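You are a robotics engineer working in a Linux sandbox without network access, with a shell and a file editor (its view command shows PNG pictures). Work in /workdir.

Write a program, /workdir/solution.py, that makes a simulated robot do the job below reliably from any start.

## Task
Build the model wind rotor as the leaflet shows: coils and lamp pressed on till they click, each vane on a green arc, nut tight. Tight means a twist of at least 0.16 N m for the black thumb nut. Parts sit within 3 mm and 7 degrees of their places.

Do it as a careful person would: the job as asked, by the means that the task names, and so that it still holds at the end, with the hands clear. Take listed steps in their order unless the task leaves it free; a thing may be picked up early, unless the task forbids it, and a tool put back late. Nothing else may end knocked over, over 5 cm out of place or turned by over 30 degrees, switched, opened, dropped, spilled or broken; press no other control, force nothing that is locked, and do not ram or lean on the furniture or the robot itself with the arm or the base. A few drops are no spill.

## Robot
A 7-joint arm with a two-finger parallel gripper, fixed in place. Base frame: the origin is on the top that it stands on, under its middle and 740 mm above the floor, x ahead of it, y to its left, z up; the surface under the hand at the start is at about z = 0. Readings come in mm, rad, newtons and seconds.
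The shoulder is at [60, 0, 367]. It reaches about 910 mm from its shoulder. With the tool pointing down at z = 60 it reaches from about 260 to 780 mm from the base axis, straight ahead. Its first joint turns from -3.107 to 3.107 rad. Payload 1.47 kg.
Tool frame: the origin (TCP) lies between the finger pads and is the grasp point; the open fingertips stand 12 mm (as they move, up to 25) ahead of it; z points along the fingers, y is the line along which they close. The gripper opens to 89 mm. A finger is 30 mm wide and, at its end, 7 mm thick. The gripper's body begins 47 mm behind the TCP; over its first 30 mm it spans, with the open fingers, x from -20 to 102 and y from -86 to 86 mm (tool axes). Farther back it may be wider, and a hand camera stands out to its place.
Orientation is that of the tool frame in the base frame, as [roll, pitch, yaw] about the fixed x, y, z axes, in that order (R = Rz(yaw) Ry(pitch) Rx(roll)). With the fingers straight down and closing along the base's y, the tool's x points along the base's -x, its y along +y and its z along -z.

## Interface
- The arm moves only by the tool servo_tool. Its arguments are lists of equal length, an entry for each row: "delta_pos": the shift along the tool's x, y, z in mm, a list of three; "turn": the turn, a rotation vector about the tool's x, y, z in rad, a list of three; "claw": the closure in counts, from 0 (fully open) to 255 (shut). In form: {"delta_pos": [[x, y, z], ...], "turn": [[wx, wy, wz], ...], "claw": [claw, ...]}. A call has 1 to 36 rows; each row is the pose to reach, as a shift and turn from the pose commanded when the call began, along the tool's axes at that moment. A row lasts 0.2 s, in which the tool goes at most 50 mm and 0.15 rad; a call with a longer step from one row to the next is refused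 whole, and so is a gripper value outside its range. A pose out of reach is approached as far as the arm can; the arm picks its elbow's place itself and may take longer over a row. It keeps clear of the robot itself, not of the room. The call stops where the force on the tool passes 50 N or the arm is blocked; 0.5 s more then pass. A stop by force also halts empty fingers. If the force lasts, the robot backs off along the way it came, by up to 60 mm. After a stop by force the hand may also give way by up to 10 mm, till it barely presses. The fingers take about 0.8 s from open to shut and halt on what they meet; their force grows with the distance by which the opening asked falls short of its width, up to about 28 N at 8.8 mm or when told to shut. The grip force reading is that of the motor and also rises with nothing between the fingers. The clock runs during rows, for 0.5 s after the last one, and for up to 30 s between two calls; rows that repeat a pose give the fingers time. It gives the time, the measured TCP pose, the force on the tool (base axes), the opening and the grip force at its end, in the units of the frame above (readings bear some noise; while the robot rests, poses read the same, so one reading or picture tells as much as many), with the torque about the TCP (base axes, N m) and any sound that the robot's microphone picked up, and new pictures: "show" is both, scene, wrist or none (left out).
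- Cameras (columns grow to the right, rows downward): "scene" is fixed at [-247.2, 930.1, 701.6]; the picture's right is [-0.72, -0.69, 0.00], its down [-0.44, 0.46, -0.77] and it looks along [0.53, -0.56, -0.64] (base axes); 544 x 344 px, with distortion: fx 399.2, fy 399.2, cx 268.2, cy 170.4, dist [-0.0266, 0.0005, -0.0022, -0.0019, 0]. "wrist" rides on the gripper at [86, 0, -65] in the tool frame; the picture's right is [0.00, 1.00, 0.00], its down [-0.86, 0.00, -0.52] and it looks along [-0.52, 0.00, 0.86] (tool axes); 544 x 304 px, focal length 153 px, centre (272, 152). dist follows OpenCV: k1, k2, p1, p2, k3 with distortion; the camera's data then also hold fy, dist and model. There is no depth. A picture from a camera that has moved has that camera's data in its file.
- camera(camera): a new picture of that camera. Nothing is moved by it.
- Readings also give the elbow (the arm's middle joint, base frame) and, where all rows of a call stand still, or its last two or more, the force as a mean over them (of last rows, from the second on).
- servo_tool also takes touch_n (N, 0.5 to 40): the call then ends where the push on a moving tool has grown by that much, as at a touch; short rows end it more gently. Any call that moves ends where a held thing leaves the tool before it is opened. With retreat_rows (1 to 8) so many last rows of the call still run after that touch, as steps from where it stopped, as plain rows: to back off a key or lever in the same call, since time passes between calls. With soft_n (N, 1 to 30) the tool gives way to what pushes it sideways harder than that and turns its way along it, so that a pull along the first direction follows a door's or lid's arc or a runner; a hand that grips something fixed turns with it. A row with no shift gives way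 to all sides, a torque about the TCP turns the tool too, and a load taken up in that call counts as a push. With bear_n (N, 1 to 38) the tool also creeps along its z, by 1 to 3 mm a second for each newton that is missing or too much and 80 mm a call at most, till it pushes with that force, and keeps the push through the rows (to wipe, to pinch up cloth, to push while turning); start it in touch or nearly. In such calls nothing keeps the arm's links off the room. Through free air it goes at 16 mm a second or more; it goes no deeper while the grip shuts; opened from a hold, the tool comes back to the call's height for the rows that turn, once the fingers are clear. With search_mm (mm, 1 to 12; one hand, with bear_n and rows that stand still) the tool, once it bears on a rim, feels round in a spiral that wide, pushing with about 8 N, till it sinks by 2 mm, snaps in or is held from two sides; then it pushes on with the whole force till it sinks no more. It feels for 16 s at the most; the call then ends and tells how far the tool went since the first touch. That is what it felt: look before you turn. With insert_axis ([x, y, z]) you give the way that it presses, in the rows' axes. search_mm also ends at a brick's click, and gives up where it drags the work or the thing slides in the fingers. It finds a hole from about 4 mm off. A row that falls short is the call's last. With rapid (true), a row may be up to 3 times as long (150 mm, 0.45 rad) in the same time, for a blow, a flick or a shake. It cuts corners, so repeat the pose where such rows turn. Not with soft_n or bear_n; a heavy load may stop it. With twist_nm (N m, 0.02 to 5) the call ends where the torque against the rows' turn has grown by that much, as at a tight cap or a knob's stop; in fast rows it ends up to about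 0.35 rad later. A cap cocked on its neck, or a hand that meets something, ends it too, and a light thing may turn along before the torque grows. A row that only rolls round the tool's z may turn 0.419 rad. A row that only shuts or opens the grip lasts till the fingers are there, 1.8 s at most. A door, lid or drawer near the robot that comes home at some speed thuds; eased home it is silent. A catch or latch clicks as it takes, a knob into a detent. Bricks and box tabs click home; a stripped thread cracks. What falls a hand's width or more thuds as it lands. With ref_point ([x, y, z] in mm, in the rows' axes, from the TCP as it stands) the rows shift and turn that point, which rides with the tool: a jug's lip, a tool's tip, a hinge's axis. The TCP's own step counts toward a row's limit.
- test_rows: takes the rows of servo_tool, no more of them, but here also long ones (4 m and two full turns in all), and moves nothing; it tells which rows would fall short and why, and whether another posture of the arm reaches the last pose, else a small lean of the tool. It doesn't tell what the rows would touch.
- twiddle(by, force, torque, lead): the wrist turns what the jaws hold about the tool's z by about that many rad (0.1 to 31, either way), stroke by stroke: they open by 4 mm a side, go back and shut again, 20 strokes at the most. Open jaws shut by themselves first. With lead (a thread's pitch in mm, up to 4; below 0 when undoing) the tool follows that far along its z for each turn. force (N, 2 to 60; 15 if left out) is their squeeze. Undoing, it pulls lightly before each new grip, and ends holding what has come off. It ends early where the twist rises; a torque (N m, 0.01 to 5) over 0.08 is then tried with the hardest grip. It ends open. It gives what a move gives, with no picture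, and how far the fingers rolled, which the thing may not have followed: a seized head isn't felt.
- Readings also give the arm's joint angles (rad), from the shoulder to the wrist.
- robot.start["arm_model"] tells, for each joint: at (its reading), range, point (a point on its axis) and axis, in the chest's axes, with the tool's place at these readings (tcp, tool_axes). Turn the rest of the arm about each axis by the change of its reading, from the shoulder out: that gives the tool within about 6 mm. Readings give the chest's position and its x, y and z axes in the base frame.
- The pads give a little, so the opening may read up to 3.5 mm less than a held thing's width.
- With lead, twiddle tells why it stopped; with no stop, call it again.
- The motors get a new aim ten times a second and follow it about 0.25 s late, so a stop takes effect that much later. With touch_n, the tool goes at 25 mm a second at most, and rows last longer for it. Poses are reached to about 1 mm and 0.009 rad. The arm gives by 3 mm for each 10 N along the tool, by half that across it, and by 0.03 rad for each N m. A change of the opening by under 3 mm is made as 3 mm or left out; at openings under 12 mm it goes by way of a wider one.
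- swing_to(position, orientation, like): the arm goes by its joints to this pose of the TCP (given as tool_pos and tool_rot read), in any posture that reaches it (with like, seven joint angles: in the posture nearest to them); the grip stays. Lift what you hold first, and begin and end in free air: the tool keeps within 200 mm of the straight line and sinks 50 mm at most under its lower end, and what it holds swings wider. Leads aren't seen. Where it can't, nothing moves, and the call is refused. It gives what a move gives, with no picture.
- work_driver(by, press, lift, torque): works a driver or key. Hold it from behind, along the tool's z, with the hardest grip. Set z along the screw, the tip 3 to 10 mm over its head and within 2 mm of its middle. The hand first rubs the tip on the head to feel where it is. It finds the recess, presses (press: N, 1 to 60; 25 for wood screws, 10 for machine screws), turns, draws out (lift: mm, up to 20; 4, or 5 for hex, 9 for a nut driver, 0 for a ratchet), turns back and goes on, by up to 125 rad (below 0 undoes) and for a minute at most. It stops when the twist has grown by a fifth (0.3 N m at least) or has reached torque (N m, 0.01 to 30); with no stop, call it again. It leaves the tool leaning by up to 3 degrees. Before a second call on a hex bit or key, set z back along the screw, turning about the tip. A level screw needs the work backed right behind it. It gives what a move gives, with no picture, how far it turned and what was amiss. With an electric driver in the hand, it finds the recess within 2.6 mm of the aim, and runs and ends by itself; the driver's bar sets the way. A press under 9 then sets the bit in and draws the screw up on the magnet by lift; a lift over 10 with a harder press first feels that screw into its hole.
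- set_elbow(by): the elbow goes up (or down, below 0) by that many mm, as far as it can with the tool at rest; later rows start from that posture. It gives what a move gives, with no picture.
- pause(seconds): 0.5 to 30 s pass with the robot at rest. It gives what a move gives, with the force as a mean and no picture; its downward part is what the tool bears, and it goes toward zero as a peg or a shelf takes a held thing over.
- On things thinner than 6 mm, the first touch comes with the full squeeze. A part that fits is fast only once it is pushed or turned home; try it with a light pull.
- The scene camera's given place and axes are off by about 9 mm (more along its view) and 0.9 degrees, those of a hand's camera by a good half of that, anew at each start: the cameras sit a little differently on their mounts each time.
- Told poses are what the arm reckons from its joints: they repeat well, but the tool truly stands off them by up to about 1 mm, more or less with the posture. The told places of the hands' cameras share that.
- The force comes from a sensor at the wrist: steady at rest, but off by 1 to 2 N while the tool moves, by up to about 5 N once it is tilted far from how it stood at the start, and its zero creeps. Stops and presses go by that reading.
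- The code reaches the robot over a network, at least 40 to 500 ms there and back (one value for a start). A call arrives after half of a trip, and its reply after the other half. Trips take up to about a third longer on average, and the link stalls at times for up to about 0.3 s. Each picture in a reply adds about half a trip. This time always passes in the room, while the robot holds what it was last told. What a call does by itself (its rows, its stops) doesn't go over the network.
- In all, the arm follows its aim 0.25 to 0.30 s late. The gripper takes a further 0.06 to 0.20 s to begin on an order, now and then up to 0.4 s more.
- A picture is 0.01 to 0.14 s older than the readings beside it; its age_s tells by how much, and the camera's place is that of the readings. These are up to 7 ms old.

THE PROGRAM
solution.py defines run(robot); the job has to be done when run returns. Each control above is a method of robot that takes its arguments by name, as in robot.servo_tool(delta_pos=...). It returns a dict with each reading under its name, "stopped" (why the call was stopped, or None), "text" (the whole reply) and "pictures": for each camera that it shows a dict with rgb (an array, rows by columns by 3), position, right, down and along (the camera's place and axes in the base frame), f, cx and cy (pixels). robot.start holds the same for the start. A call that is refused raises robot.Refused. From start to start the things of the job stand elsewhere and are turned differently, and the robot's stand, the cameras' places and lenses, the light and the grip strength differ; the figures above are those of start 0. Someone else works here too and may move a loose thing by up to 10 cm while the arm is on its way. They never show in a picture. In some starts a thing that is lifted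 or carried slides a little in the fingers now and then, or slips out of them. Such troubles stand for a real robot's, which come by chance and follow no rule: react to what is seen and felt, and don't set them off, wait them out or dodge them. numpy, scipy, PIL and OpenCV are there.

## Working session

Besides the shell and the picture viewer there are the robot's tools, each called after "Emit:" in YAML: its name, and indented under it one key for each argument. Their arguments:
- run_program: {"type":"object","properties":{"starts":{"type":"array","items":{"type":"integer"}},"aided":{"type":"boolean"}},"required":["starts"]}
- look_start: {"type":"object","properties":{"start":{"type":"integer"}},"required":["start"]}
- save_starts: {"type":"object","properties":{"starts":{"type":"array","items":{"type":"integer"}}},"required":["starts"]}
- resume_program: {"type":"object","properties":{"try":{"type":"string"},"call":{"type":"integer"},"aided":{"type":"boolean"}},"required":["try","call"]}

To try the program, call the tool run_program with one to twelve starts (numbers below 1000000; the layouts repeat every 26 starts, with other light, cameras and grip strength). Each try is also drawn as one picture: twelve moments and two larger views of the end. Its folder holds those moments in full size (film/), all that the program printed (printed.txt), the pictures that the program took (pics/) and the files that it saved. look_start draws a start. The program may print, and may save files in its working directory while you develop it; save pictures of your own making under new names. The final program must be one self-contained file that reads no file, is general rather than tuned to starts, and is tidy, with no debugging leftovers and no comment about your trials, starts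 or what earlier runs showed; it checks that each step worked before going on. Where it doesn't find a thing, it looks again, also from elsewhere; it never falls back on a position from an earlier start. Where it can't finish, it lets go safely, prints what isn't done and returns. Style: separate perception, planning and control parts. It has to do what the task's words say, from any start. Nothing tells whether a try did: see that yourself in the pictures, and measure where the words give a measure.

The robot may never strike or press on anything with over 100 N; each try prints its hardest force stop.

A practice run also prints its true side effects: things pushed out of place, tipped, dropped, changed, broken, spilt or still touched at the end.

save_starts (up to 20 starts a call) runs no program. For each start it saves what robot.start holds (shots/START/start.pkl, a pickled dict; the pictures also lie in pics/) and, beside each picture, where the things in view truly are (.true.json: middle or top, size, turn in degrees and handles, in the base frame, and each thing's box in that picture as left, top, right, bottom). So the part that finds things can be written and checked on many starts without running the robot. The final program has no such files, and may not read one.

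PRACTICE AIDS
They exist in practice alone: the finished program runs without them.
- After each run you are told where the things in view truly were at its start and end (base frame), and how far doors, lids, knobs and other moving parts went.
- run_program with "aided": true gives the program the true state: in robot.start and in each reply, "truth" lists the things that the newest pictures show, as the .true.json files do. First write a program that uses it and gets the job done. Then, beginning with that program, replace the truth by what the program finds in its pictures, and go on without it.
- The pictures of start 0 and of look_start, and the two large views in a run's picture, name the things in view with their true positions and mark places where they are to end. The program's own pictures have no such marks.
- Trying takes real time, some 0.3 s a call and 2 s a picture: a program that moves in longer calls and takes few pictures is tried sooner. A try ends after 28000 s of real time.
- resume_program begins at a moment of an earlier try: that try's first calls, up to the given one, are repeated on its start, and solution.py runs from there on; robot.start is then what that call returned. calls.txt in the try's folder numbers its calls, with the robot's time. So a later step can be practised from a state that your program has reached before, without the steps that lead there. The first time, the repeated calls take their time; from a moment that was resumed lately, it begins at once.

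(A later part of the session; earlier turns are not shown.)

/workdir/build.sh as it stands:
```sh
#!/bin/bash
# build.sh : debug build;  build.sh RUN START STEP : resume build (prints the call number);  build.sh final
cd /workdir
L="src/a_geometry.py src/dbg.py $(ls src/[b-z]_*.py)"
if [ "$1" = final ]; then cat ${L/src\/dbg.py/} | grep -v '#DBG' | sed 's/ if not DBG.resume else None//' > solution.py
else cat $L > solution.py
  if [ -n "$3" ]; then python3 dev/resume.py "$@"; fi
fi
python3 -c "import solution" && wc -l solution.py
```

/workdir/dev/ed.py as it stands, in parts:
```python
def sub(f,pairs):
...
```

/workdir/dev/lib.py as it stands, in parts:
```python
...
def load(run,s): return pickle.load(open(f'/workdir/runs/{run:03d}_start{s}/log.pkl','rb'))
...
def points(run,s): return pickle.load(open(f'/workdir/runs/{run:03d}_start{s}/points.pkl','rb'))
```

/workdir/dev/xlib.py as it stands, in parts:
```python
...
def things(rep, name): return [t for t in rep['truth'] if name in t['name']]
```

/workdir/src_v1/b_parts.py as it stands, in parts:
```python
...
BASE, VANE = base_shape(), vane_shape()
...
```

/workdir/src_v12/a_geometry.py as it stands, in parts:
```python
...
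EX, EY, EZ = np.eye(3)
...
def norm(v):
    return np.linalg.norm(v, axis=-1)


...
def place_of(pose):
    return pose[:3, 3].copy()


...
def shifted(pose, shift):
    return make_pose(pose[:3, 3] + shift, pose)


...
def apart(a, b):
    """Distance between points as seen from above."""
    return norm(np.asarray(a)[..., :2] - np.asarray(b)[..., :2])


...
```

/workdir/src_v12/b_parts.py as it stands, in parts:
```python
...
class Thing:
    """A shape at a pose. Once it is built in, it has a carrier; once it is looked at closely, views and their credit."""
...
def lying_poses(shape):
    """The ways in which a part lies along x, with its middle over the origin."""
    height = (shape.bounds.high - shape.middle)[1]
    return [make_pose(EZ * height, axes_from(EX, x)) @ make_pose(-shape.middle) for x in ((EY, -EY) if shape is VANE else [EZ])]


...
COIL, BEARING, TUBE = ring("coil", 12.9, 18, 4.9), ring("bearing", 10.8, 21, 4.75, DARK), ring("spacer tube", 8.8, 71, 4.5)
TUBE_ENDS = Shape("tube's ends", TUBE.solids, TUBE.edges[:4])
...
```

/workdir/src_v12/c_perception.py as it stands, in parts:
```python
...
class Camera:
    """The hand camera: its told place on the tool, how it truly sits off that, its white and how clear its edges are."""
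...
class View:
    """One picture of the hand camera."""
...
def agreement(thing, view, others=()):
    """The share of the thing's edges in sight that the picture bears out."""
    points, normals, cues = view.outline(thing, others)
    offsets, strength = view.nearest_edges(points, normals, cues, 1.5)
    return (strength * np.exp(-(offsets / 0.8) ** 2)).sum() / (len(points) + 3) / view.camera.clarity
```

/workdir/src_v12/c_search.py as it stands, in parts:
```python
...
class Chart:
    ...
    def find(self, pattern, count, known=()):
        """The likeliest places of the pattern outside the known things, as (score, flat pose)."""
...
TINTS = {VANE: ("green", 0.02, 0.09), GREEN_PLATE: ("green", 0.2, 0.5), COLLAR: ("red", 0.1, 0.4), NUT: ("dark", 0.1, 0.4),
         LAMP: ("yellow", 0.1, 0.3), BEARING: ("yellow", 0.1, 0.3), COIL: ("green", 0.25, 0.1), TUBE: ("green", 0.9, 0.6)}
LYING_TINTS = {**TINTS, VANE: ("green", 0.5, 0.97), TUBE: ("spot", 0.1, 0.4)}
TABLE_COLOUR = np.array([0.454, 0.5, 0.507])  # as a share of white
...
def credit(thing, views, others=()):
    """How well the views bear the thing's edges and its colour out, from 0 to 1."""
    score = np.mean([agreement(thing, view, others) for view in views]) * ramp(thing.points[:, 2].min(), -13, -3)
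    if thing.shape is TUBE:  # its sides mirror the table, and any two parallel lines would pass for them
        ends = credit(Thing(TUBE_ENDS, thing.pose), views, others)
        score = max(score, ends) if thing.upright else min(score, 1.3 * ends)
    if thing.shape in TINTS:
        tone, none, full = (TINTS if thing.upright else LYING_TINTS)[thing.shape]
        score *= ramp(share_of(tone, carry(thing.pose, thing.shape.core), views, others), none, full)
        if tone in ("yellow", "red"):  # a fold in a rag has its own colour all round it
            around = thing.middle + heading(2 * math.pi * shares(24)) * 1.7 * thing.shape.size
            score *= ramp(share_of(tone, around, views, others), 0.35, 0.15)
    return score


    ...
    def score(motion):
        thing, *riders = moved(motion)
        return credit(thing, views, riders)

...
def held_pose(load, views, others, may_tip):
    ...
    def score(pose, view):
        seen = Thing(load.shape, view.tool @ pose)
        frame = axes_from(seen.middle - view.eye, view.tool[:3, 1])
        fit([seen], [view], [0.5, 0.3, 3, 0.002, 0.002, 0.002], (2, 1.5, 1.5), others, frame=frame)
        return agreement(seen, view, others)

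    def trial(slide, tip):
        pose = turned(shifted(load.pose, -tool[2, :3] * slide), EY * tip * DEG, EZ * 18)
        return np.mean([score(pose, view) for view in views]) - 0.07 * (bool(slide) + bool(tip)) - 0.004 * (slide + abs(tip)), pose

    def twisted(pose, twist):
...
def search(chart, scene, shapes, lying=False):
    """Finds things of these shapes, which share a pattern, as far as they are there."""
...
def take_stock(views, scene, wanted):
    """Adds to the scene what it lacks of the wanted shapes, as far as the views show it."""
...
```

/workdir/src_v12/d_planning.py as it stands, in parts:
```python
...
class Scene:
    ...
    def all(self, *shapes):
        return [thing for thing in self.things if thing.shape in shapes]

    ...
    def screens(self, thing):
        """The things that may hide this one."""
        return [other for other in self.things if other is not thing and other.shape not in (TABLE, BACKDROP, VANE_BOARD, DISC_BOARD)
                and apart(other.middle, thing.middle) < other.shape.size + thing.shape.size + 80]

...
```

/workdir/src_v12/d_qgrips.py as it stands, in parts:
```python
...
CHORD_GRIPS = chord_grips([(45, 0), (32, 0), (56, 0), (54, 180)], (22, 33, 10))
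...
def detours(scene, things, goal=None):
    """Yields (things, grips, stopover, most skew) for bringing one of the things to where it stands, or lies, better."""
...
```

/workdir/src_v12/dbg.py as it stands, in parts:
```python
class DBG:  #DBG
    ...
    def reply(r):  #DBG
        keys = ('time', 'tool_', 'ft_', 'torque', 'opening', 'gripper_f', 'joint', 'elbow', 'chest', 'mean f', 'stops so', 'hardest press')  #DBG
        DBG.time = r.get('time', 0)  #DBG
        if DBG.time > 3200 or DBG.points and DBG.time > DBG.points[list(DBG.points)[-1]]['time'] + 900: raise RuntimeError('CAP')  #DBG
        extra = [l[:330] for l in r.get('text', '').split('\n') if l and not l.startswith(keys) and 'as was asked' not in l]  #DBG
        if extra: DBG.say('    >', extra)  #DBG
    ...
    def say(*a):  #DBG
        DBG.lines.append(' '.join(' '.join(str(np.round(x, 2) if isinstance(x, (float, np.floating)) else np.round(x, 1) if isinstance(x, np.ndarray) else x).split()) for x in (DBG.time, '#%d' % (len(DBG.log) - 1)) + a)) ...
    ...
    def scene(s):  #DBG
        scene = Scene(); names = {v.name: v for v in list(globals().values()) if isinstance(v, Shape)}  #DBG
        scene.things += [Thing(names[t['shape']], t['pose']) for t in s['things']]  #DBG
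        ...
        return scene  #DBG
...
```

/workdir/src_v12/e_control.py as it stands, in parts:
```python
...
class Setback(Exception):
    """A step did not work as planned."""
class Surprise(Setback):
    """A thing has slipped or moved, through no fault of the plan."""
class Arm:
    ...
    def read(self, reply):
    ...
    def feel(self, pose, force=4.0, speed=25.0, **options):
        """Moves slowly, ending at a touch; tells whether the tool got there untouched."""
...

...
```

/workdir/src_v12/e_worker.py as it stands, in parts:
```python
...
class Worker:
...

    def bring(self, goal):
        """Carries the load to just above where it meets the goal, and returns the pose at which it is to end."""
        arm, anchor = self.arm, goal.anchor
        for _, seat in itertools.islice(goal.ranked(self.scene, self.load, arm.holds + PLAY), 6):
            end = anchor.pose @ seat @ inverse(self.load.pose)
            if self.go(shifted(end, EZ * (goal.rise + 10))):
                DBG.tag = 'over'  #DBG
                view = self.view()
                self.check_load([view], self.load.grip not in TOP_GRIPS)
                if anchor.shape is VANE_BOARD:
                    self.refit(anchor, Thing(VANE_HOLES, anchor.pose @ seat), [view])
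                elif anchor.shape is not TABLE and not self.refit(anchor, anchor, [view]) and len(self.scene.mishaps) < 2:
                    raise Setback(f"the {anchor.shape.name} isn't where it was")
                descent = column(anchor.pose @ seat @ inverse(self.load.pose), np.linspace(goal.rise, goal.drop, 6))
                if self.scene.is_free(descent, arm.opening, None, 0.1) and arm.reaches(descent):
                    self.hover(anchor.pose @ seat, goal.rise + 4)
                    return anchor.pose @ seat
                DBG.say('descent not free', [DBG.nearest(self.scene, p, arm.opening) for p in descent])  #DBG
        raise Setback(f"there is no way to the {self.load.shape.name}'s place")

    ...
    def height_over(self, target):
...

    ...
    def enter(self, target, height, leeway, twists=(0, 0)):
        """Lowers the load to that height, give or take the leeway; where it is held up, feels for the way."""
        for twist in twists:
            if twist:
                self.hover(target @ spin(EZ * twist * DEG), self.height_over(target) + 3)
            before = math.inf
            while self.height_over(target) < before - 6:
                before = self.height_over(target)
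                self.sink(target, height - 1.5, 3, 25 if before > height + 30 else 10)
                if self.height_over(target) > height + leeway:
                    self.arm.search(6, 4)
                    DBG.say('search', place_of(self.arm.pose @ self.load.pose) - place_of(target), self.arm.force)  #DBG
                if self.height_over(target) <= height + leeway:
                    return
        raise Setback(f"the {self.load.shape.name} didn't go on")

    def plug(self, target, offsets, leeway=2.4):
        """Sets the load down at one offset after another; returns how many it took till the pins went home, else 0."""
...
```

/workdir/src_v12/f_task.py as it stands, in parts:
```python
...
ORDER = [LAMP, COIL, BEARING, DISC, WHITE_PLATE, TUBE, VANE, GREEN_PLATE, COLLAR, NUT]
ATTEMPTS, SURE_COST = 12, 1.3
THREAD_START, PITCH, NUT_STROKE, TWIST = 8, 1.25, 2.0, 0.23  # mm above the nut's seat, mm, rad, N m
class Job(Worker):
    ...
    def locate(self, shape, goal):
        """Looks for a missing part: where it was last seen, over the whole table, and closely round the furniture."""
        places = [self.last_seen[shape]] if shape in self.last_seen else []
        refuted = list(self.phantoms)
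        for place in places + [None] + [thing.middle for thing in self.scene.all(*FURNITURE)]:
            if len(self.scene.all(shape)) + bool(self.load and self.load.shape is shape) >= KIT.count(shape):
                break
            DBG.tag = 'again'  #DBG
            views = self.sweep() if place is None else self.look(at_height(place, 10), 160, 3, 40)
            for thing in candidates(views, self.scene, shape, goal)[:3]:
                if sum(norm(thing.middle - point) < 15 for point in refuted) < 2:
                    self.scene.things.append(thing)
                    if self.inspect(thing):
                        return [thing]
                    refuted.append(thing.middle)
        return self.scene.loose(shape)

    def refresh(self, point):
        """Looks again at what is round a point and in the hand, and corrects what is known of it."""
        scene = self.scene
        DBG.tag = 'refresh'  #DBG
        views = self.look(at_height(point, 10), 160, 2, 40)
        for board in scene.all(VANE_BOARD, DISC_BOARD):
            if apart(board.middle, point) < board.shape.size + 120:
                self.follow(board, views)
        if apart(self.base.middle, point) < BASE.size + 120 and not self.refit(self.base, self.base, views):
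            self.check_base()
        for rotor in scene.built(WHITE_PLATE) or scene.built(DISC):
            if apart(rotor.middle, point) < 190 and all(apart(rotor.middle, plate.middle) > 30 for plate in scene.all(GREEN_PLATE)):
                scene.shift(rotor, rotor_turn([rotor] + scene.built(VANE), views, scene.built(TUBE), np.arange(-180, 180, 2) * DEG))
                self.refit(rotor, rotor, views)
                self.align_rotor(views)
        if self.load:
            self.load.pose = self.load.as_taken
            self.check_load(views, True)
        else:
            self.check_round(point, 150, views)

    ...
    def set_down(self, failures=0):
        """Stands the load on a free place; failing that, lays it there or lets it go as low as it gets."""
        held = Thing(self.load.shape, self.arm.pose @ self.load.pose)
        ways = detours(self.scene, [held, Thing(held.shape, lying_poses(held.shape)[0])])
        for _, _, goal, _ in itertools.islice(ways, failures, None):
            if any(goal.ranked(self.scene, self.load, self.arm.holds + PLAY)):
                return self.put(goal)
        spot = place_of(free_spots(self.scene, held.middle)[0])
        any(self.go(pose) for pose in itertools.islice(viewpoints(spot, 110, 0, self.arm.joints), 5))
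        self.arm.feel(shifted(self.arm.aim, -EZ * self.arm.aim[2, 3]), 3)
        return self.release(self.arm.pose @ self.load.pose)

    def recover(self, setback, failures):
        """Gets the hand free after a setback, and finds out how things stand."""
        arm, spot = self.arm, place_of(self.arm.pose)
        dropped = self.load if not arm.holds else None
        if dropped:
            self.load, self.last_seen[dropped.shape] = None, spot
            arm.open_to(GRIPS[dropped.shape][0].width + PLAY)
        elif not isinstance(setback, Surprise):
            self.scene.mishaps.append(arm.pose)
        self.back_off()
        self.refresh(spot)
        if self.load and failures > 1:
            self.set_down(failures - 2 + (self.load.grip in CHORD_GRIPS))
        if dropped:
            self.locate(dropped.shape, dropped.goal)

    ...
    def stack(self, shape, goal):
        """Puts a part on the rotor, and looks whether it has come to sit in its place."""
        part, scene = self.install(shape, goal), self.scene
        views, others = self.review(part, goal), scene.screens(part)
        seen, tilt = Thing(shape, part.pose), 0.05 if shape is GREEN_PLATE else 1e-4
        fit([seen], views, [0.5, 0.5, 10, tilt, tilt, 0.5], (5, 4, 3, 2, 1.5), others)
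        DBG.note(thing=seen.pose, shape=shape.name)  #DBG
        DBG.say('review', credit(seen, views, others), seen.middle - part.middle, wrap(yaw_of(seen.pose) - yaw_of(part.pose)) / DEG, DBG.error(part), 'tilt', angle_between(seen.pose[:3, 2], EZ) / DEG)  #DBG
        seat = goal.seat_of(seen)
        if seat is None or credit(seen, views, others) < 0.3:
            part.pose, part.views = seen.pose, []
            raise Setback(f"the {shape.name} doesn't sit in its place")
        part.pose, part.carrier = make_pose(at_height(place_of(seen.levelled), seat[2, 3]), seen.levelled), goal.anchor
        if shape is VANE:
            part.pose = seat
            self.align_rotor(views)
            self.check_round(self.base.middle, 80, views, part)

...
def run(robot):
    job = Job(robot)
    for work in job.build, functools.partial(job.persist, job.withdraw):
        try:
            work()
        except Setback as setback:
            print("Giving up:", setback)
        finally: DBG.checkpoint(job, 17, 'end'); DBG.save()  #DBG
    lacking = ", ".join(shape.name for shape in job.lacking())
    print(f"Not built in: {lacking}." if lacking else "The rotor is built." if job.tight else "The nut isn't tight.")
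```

View /workdir/v/a.png

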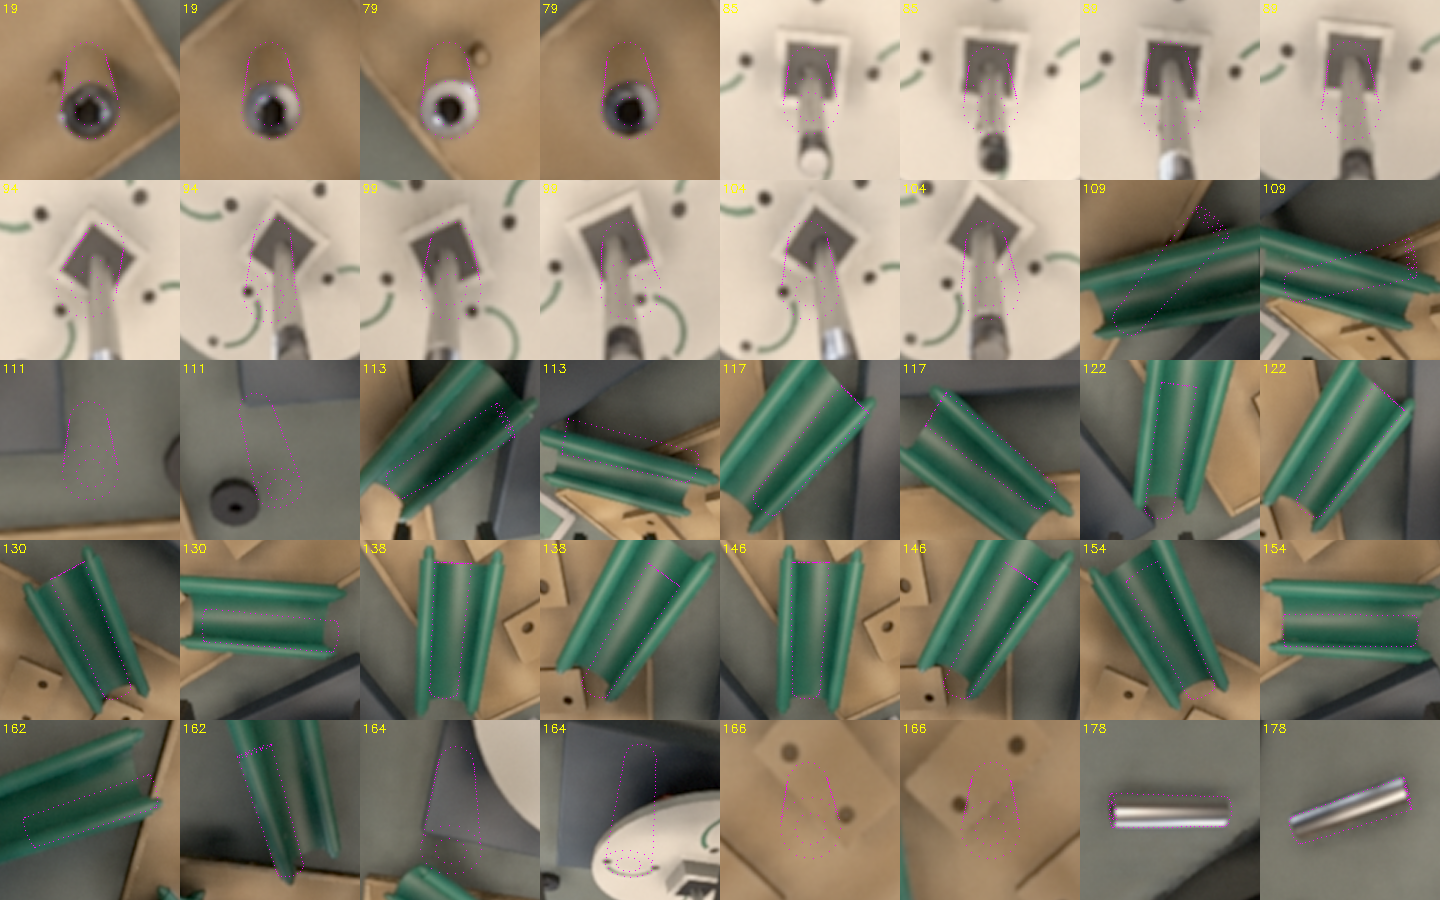

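```bash
cd /workdir && cat > /tmp/b.py <<'E'
import glob,re,numpy as np,pickle,collections
rows=collections.defaultdict(list); n=collections.Counter()
for f in sorted(glob.glob('/workdir/runs/0[23]*/say.txt')):
    run=f.split('/')[3]
    if int(run[:3])<26: continue
    step=''
    for l in open(f):
        w=l.split()
        if len(w)<3: continue
        if w[2]=='=====': step=' '.join(w[4:])
        if w[2]=='load' and 'ERR' in l and step!='spacer tube':
            m=re.findall(r'\[(.*?)\]',l); n[step]+=1
            s,r=np.array(m[1].split(),float),np.array(m[2].split(),float)
            if (abs(s).max()>1.9 or abs(r).max()>2.5): rows[step].append((run[:3]+'/'+run[9:],m[0][:-6],s.tolist(),r.tolist(),l[l.find('ERR'):].strip()))
for k in rows:
    print('==',k,len(rows[k]),'of',n[k])
    for r in rows[k][:14]: print('  ',*r)
E
python3 /tmp/b.py | cut -c1-170
cat > /tmp/a.py <<'E'
exec(open('/workdir/dev/lib.py').read())
for f in sorted(glob.glob('/workdir/runs/03[789]*/log.pkl')):
    run,s=int(f.split('/')[3][:3]),int(f.split('start')[1].split('/')[0])
    L=load(run,s); P=points(run,s); cam=Camera(L[0],L[0]['pose']); vars(cam).update(P[9]['camera']); sc=DBG.scene(P[9]); out=[]
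    for i,l in enumerate(L):
        if l.get('shape')=='spacer tube' and 'thing' in l and l['tag'] in('inspect','review') and (run,s)!=(39,2):
            t=Thing(TUBE,l['thing']); vs=[View(cam,x,x['opening']) for x in L[i-1:i+1]]; o=[x for x in sc.screens(t) if x.shape is not TUBE]
            out.append('%s %.2f/%.2f'%(l['tag'][0],np.mean([agreement(t,v,o) for v in vs]),credit(Thing(TUBE_ENDS,t.pose),vs,o)))
    ops=[l['opening'] for l in L if l['tag']=='over' and l.get('shape')=='vane' and l['opening']<30]
    print(run,s,*out,'| top grips',min(ops,default=0),max(ops,default=0))
E
OMP_NUM_THREADS=1 timeout 500 python3 /tmp/a.py
```

```text
== coil 10 of 217
   026/100 37, 54 [-0.0, -0.0, -2.0] [0.0, 0.0, 0.0] ERR[-1.7 0.7 0.3] tilt 2
   026/86 30, 40 [-0.0, -0.0, -2.0] [0.0, 0.0, -0.0] ERR[ 0.4 0.6 -0.5] tilt 2
   026/95 26, 63 [0.0, 0.0, -2.0] [0.0, 0.0, -0.0] ERR[-0.2 -0.2 -1. ] tilt 2
   027/110 33, 55 [-0.0, 0.0, -2.0] [0.0, -0.0, 0.0] ERR[ 0.5 -0.2 0.9] tilt 2
   027/110 42, 51 [0.0, 0.0, -2.0] [0.0, 0.0, -0.0] ERR[ 0.2 -0.4 -0.9] tilt 0
   028/117 29, 35 [-0.0, 0.0, -2.0] [0.0, -0.0, 0.0] ERR[-3.5 -1.3 -0.3] tilt 5
   030/126 54, 56 [-0.0, -0.0, -2.0] [-0.0, 0.0, -0.0] ERR[-0. -0.4 -0.2] tilt 2
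   032/164 37, 54 [-0.0, 0.0, -4.0] [0.0, 0.0, 0.0] ERR[ 0. 0.1 -0.3] tilt 4
   039/12 36, 37 [-0.0, 0.0, -2.0] [0.0, 0.0, -0.0] ERR[-0.5 0.9 1.5] tilt 8
   039/18 35, 36 [0.0, -0.0, -2.0] [0.0, 0.0, 0.0] ERR[-0. -0.1 -0.1] tilt 2
== bearing 4 of 55
   026/100 18, 32 [-0.0, 0.0, -2.0] [-0.0, 0.0, 0.0] ERR[-1.2 -0.6 -0.2] tilt 2
   027/112 41, 42 [0.0, 0.0, -2.0] [0.0, -0.0, 0.0] ERR[-0.1 1.9 -1.2] tilt 0
   032/156 30, 58 [-0.0, -0.0, -2.0] [0.0, -0.0, -0.0] ERR[0.7 0.7 0.2] tilt 1
   039/24 16, 41 [0.0, -0.0, -2.0] [0.0, 0.0, 0.0] ERR[-0.7 -0.4 -0.1] tilt 0
== vane 47 of 485
   026/102 53, 60 [-0.0, -1.2, -1.5] [-4.0, -0.0, 0.0] ERR[-0.2 0.9 0.6] yaw 7.8 tilt 1
   026/104 19, 40 [-0.0, 1.9, -0.4] [8.0, 0.0, -0.0] ERR[ 0.5 -2. -1.2] yaw -1.1 tilt 117
   026/86 47, 65 [0.0, -1.1, 0.6] [-4.0, -0.0, -0.0] ERR[-0. -0.2 0.5] yaw 1.1 tilt 179
   027/105 33, 33 [2.8, -0.1, -2.2] [-0.1, -4.7, 4.0] ERR[ 8.9 -2.4 1.3] yaw -42.7 tilt 23
   027/105 13, 17 [-3.7, -4.6, 2.2] [-1.3, -0.1, 12.9] ERR[-0.4 1.8 -0.8] yaw -1.0 tilt 31
   027/105 55, 63 [-0.5, -1.1, 0.7] [-3.6, 1.7, 0.0] ERR[ 0.8 -0.1 -0.1] yaw -1.0 tilt 0
   027/106 46, 51 [-0.0, -1.2, -1.8] [-4.0, -0.0, -0.0] ERR[-2.7 -0.9 -0.1] yaw 0.3 tilt 179
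   027/106 56, 63 [-0.0, 2.0, 0.0] [0.0, -0.0, -0.0] ERR[ 0.9 -0.4 -0.2] yaw -0.2 tilt 90
   027/108 39, 41 [0.2, 0.9, 0.4] [3.9, -0.8, 0.0] ERR[-1.1 -0.7 1.2] yaw -0.0 tilt 2
   027/110 44, 51 [-0.0, -1.1, 0.0] [-4.0, 0.0, 0.0] ERR[-0.2 -0.1 -0.8] yaw -5.3 tilt 1
   027/110 51, 62 [0.0, -1.1, 0.0] [-4.0, -0.0, 0.0] ERR[ 0.8 1. -1. ] yaw -5.9 tilt 0
   027/110 50, 50 [-0.0, -1.1, 0.0] [-4.0, 0.0, -0.0] ERR[ 0.3 -0.5 -1.3] yaw -4.4 tilt 45
   028/114 53, 55 [0.0, 1.0, 0.0] [4.0, 0.0, 0.0] ERR[-0.5 -1.9 1.3] yaw -4.7 tilt 0
   028/114 24, 37 [-1.2, -0.6, -1.6] [-0.0, 0.0, 11.8] ERR[ 0.7 0.1 -0.1] yaw -5.4 tilt 45
== magnet disc 3 of 54
   026/94 44, 49 [-0.3, 0.2, -2.2] [-0.1, -1.6, -0.2] ERR[0.1 0.9 0.4] yaw 0.4 tilt 2
   027/109 25, 43 [0.2, -0.3, -2.7] [-0.3, -3.4, 0.1] ERR[ 0.2 -0.5 -0.5] yaw -0.2 tilt 4
   031/134 33, 51 [0.4, 0.2, -2.4] [-0.1, -3.3, -0.0] ERR[-0.3 -0.2 -0.5] yaw 0.4 tilt 3
== green plate 4 of 70
   026/94 27, 36 [0.1, 0.8, 0.1] [-3.6, 1.2, 1.3] ERR[0. 1. 0.4] yaw -5.9 tilt 24
   026/95 38, 38 [-0.6, -0.3, -2.3] [-1.8, -0.5, 0.8] ERR[0.9 0.6 0.2] yaw -0.4 tilt 2
   027/105 54, 54 [-0.3, 0.1, 0.4] [0.4, 2.6, 0.4] ERR[-0. 0.2 0.3] yaw 0.3 tilt 3
   032/140 22, 36 [0.7, -0.2, -3.3] [-0.6, -0.6, -3.9] ERR[-0.3 -0.1 0.7] yaw -0.4 tilt 1
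== white plate 6 of 62
   026/95 36, 37 [-2.0, -0.2, -4.1] [0.3, -1.7, 0.0] ERR[0.4 0.2 0.4] yaw -0.1 tilt 2
   028/115 33, 67 [0.5, -0.2, -2.6] [0.0, -4.2, -0.1] ERR[-0.4 0.6 0.3] yaw -0.2 tilt 4
   030/121 32, 37 [0.5, 0.2, -2.4] [-0.0, -2.9, -0.3] ERR[ 0.6 -0.3 0.4] yaw -0.6 tilt 3
   030/126 33, 61 [0.0, 0.2, -2.3] [0.1, -3.6, -0.2] ERR[-0.1 0.3 0.9] yaw -0.5 tilt 4
   032/140 34, 50 [-0.3, -0.1, -3.0] [0.0, -3.2, -0.1] ERR[ 0.1 -0.3 0.1] yaw -0.5 tilt 3
   039/12 28, 44 [-0.4, 0.2, -4.5] [-0.1, -3.3, 0.2] ERR[ 0.5 -0.5 0.2] yaw -12.9 tilt 55
== lamp 16 of 71
   027/107 25, 44 [-0.0, -0.0, -2.0] [-0.0, -0.0, -0.0] ERR[ 1.3 -0.9 0.7] tilt 1
   027/111 22, 41 [-0.0, -0.0, -2.0] [0.0, -0.0, 0.0] ERR[ 0. -0.2 -0.2] tilt 1
   028/114 18, 44 [0.0, 0.0, -2.0] [-0.0, 0.0, 0.0] ERR[ 1. -1.4 -0.3] tilt 3
   028/115 19, 55 [0.0, 0.0, -2.0] [-0.0, 0.0, 0.0] ERR[ 0. -0.8 -0.6] tilt 8
   028/117 23, 32 [-0.0, -0.0, -4.0] [0.0, -0.0, -0.0] ERR[ 0.1 0.6 -1.1] tilt 2
   028/119 33, 45 [-0.0, 0.0, -2.0] [-0.0, -0.0, -0.0] ERR[ 0.3 0.7 -2.6] tilt 8
   030/123 49, 55 [-0.0, -0.0, -2.0] [-0.0, 0.0, 0.0] ERR[ 2. 0.8 -1.5] tilt 1
   030/126 11, 37 [0.0, -0.0, -4.0] [0.0, -0.0, -0.0] ERR[ 0.7 0. -1.9] tilt 1
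   030/127 31, 39 [0.0, 0.0, -2.0] [0.0, -0.0, -0.0] ERR[ 1.3 -0.1 0.4] tilt 5
   031/130 24, 47 [0.0, 0.0, -2.0] [-0.0, -0.0, -0.0] ERR[-0.5 -0.5 -2.1] tilt 9
   031/133 13, 45 [-0.0, 0.0, -2.0] [-0.0, 0.0, -0.0] ERR[ 1.1 -0.3 0.3] tilt 1
   032/139 5, 48 [-0.0, 0.0, -2.0] [0.0, -0.0, 0.0] ERR[ 0.6 1.7 -1.2] tilt 8
   032/140 30, 44 [-0.0, 0.0, -2.0] [-0.0, 0.0, -0.0] ERR[-0.2 -0.2 -1.2] tilt 3
   039/13 49, 55 [-0.0, -0.0, -2.0] [0.0, -0.0, -0.0] ERR[-2. -0.8 -1. ] tilt 4
== lay spacer tube 1 of 4
   029/113 61, 63 [-4.8, -0.0, 1.7] [-0.0, 8.0, 0.0] ERR[-0.7 -0.7 -5. ] tilt 90
== back spacer tube 1 of 6
   029/117 34, 91 [-1.4, 0.0, 0.5] [-0.0, 4.0, 0.0] ERR[-0.7 -0.8 0. ] tilt 3
== back bearing 1 of 5
   029/117 3, 58 [-0.0, 0.0, -2.0] [-0.0, -0.0, -0.0] ERR[-0.1 2.9 1. ] tilt 179
== lay 1 of 11
   033/156 70, 73 [0.3, 0.4, -0.0] [-0.0, -0.0, 8.0] ERR[0.2 1.4 2.3] yaw -0.3 tilt 90
37 149 i 0.64/0.64 i 0.76/0.75 r 0.72/0.72 | top grips 19.3 19.6
37 150 i 0.60/0.62 i 0.56/0.60 r 0.71/0.75 | top grips 19.6 19.6
37 151 i 0.68/0.62 i 0.68/0.63 r 0.65/0.63 | top grips 19.6 19.6
37 152 i 0.72/0.67 i 0.71/0.68 r 0.69/0.70 | top grips 19.6 19.6
37 153 i 0.69/0.63 i 0.71/0.66 r 0.62/0.60 | top grips 19.5 19.5
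37 154 i 0.61/0.64 i 0.70/0.69 r 0.63/0.66 | top grips 19.7 19.7
37 157 i 0.58/0.64 i 0.61/0.57 r 0.75/0.73 | top grips 19.6 19.6
37 158 i 0.52/0.49 i 0.49/0.52 r 0.71/0.67 | top grips 19.6 19.6
38 159 i 0.65/0.64 i 0.62/0.67 r 0.70/0.65 | top grips 19.5 19.5
38 160 i 0.60/0.70 i 0.60/0.64 r 0.66/0.63 | top grips 19.6 19.6
38 161 i 0.52/0.56 i 0.48/0.51 r 0.61/0.61 | top grips 19.6 19.6
38 162 i 0.50/0.62 i 0.52/0.64 r 0.73/0.67 | top grips 19.2 19.7
38 163 i 0.59/0.53 i 0.60/0.59 r 0.67/0.68 | top grips 19.5 19.5
38 165 i 0.54/0.54 i 0.54/0.55 r 0.70/0.74 | top grips 19.7 19.7
38 175 i 0.56/0.61 i 0.60/0.61 r 0.61/0.64 | top grips 19.5 19.5
38 177 i 0.63/0.68 i 0.65/0.65 r 0.68/0.65 | top grips 19.6 19.6
39 12 i 0.51/0.56 i 0.51/0.63 r 0.65/0.65 | top grips 19.5 19.5
39 13 i 0.68/0.63 i 0.62/0.60 r 0.74/0.65 | top grips 19.2 19.5
39 18 i 0.66/0.61 i 0.64/0.64 r 0.65/0.73 | top grips 19.2 19.6
39 2 | top grips 0 0
39 24 i 0.37/0.51 i 0.43/0.58 r 0.61/0.61 | top grips 19.6 19.6
39 6 i 0.56/0.69 i 0.57/0.67 r 0.63/0.66 | top grips 10.3 19.8
```

```bash
cd /workdir && cat > /tmp/e.py <<'E'
exec(open('/workdir/dev/ed.py').read())
sub('c_search.py',[
('''LYING_TINTS = {**TINTS, VANE: ("green", 0.5, 0.97), TUBE: ("spot", 0.1, 0.4)}''','''LYING_TINTS = {VANE: ("green", 0.5, 0.97), TUBE: ("spot", 0.1, 0.4)}  # these hold as well for a part that lies'''),
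('''        score = max(score, ends) if thing.upright else min(score, 1.3 * ends)
    if thing.shape in TINTS:
        tone, none, full = (TINTS if thing.upright else LYING_TINTS)[thing.shape]
''','''        score = min(max(score, ends) if thing.upright else score, 1.3 * ends)
    for tone, none, full in filter(None, [TINTS.get(thing.shape), not thing.upright and LYING_TINTS.get(thing.shape)]):
'''),
('''        return np.mean([score(pose, view) for view in views]) - 0.07 * (bool(slide) + bool(tip)) - 0.004 * (slide + abs(tip)), pose
''','''        doubt = (0.25 if load.shape is TUBE else 0.07) * (bool(slide) + bool(tip)) + 0.004 * (slide + abs(tip))
        return np.mean([score(pose, view) for view in views]) - doubt, pose
'''),
])
sub('e_worker.py',[
('''    def bring(self, goal):
''','''    def load_is_askew(self):
        """Whether the load has turned between the pads, as their opening tells."""
        return self.arm.opening < self.load.grip.width - 5.5

    def bring(self, goal):
'''),
('''                DBG.tag = 'over'  #DBG
                view = self.view()
''','''                if self.load_is_askew():
                    raise Surprise(f"the {self.load.shape.name} has turned in the fingers")
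                DBG.tag = 'over'  #DBG
                view = self.view()
'''),
('''        """Lowers the load to that height, give or take the leeway; where it is held up, feels for the way."""
        for twist in twists:
''','''        """Lowers the load to that height, give or take the leeway; where it is held up, feels for the way."""
        arm, start = self.arm, self.height_over(target)
        for twist in twists:
'''),
('''                    self.arm.search(6, 4)
                    DBG.say('search', place_of(self.arm.pose @ self.load.pose) - place_of(target), self.arm.force)  #DBG
                if self.height_over(target) <= height + leeway:
''','''                    arm.search(6, 4)
                    DBG.say('search', place_of(self.arm.pose @ self.load.pose) - place_of(target), self.arm.force)  #DBG
                if apart(place_of(arm.pose @ self.load.pose), place_of(target)) > 7.5:
                    arm.feel(shifted(arm.aim, EZ * (start - self.height_over(target))), 8)
                    raise Setback(f"the {self.load.shape.name} went down beside its place")
                if self.height_over(target) <= height + leeway:
'''),
])
sub('f_task.py',[
('ATTEMPTS, SURE_COST = 12, 1.3','ATTEMPTS, SURE_COST = 16, 1.3'),
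('sum(norm(thing.middle - point) < 15 for point in refuted) < 2','sum(apart(thing.middle, point) < 15 for point in refuted) < 2'),
('''        ways = detours(self.scene, [held, Thing(held.shape, lying_poses(held.shape)[0])])
''','''        ways = [] if self.load_is_askew() else detours(self.scene, [held, Thing(held.shape, lying_poses(held.shape)[0])])
'''),
('''        if self.load and failures > 1:
            self.set_down(failures - 2 + (self.load.grip in CHORD_GRIPS))
''','''        if self.load and (failures > 1 or self.load_is_askew()):
            self.set_down(max(0, failures - 2) + (self.load.grip in CHORD_GRIPS))
'''),
('credit(seen, views, others) < 0.3:','credit(seen, views, others) < (0.3 if shape is VANE else 0.4):'),
('''        if self.load:
            self.set_down()
        if not any(''','''        if self.arm.holds:
            self.set_down()
        self.load = None
        if not any('''),
('''        except Setback as setback:
            print("Giving up:", setback)
''','''        except Exception as error:  # whatever went wrong, the hand is to end empty and clear
            print("Giving up:", error)
            import traceback; traceback.print_exc(limit=-4)  #DBG
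'''),
])
E
python3 /tmp/e.py && ./build.sh && cat > /tmp/a.py <<'E'
exec(open('/workdir/dev/lib.py').read())
for run,s in [(39,2),(39,24),(39,12),(38,161),(38,165),(38,177),(37,158),(37,150),(39,6)]:
    L=load(run,s); P=points(run,s); cam=Camera(L[0],L[0]['pose']); vars(cam).update(P[9]['camera']); sc=DBG.scene(P[1]); true=sc.all(TUBE)[0]; sc.things.remove(true)
    V=[View(cam,l,l['opening']) for l in L[:12] if l['tag']=='sweep']
    take_stock(V,sc,[TUBE]); t=sc.all(TUBE)
    print(run,s,[(x.middle-true.middle).round() for x in t],DBG.stock[-1],flush=True)
L=load(39,2); P=points(39,2); cam=Camera(L[0],L[0]['pose']); vars(cam).update(P[9]['camera']); sc=DBG.scene(P[9]); sc.things.remove(sc.all(TUBE)[0])
for i,l in enumerate(L):
    if l.get('shape')=='spacer tube' and 'thing' in l and l['tag'] in('inspect','review'):
        t=Thing(TUBE,l['thing']); print(i,'%.2f'%credit(t,[View(cam,x,x['opening']) for x in L[i-1:i+1]],sc.screens(t)),end='; ')
E
OMP_NUM_THREADS=1 timeout 550 python3 /tmp/a.py
```

```text
2643 solution.py
39 2 [array([-1., -1.,  0.])] ('spa', [28, 9, 8, 7, 5, 2, 2, 1])
39 24 [array([-1.,  0.,  0.])] ('spa', [36, 11, 11, 6, 4, 3, 2, 0])
39 12 [array([-0.,  0.,  0.])] ('spa', [36, 17, 16, 14, 14, 10, 8, 2])
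38 161 [array([-1., -1.,  0.])] ('spa', [43, 15, 14, 14, 13, 11, 9, 9])
38 165 [array([-1., -0.,  0.])] ('spa', [37, 18, 9, 8, 7, 6, 3, 2])
38 177 [array([-0., -0.,  0.])] ('spa', [36, 12, 10, 10, 9, 7, 6, 6])
37 158 [array([-0., -0.,  0.])] ('spa', [37, 17, 10, 8, 5, 5, 3, 2])
37 150 [array([-1., -1.,  0.])] ('spa', [36, 17, 16, 16, 13, 13, 11, 7])
39 6 [array([-0.,  0., -0.])] ('spa', [53, 14, 13, 10, 7, 6, 6, 1])
19 0.48; 79 0.47; 85 0.31; 89 0.21; 94 0.34; 99 0.19; 104 0.22; 109 0.18; 111 0.10; 113 0.35; 117 0.00; 122 0.15; 130 0.00; 138 0.07; 146 0.08; 154 0.04; 162 0.00; 164 0.26; 166 0.07; 178 0.52; 
```

```bash
cd /workdir && cat > /tmp/e.py <<'E'
exec(open('/workdir/dev/ed.py').read())
sub('c_search.py',[
('''    for tone, none, full in filter(None, [TINTS.get(thing.shape), not thing.upright and LYING_TINTS.get(thing.shape)]):
''','''    tables = [TINTS] if thing.upright else [TINTS, LYING_TINTS]
    for tone, none, full in (table[thing.shape] for table in tables if thing.shape in table):
''')])
sub('dbg.py',[("DBG.time > 3200 or","DBG.time > 4000 or"),("['time'] + 900","['time'] + 1300")])
E
python3 /tmp/e.py && ./build.sh && T=250 OMP_NUM_THREADS=1 timeout 560 python3 dev/mock.py 4 2>&1 | tail -5 | cut -c1-200
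```

```text
2644 solution.py
4 cpu 52 sim 1079 calls 586 pics 134 noroute 0 The rotor is built. | 
```

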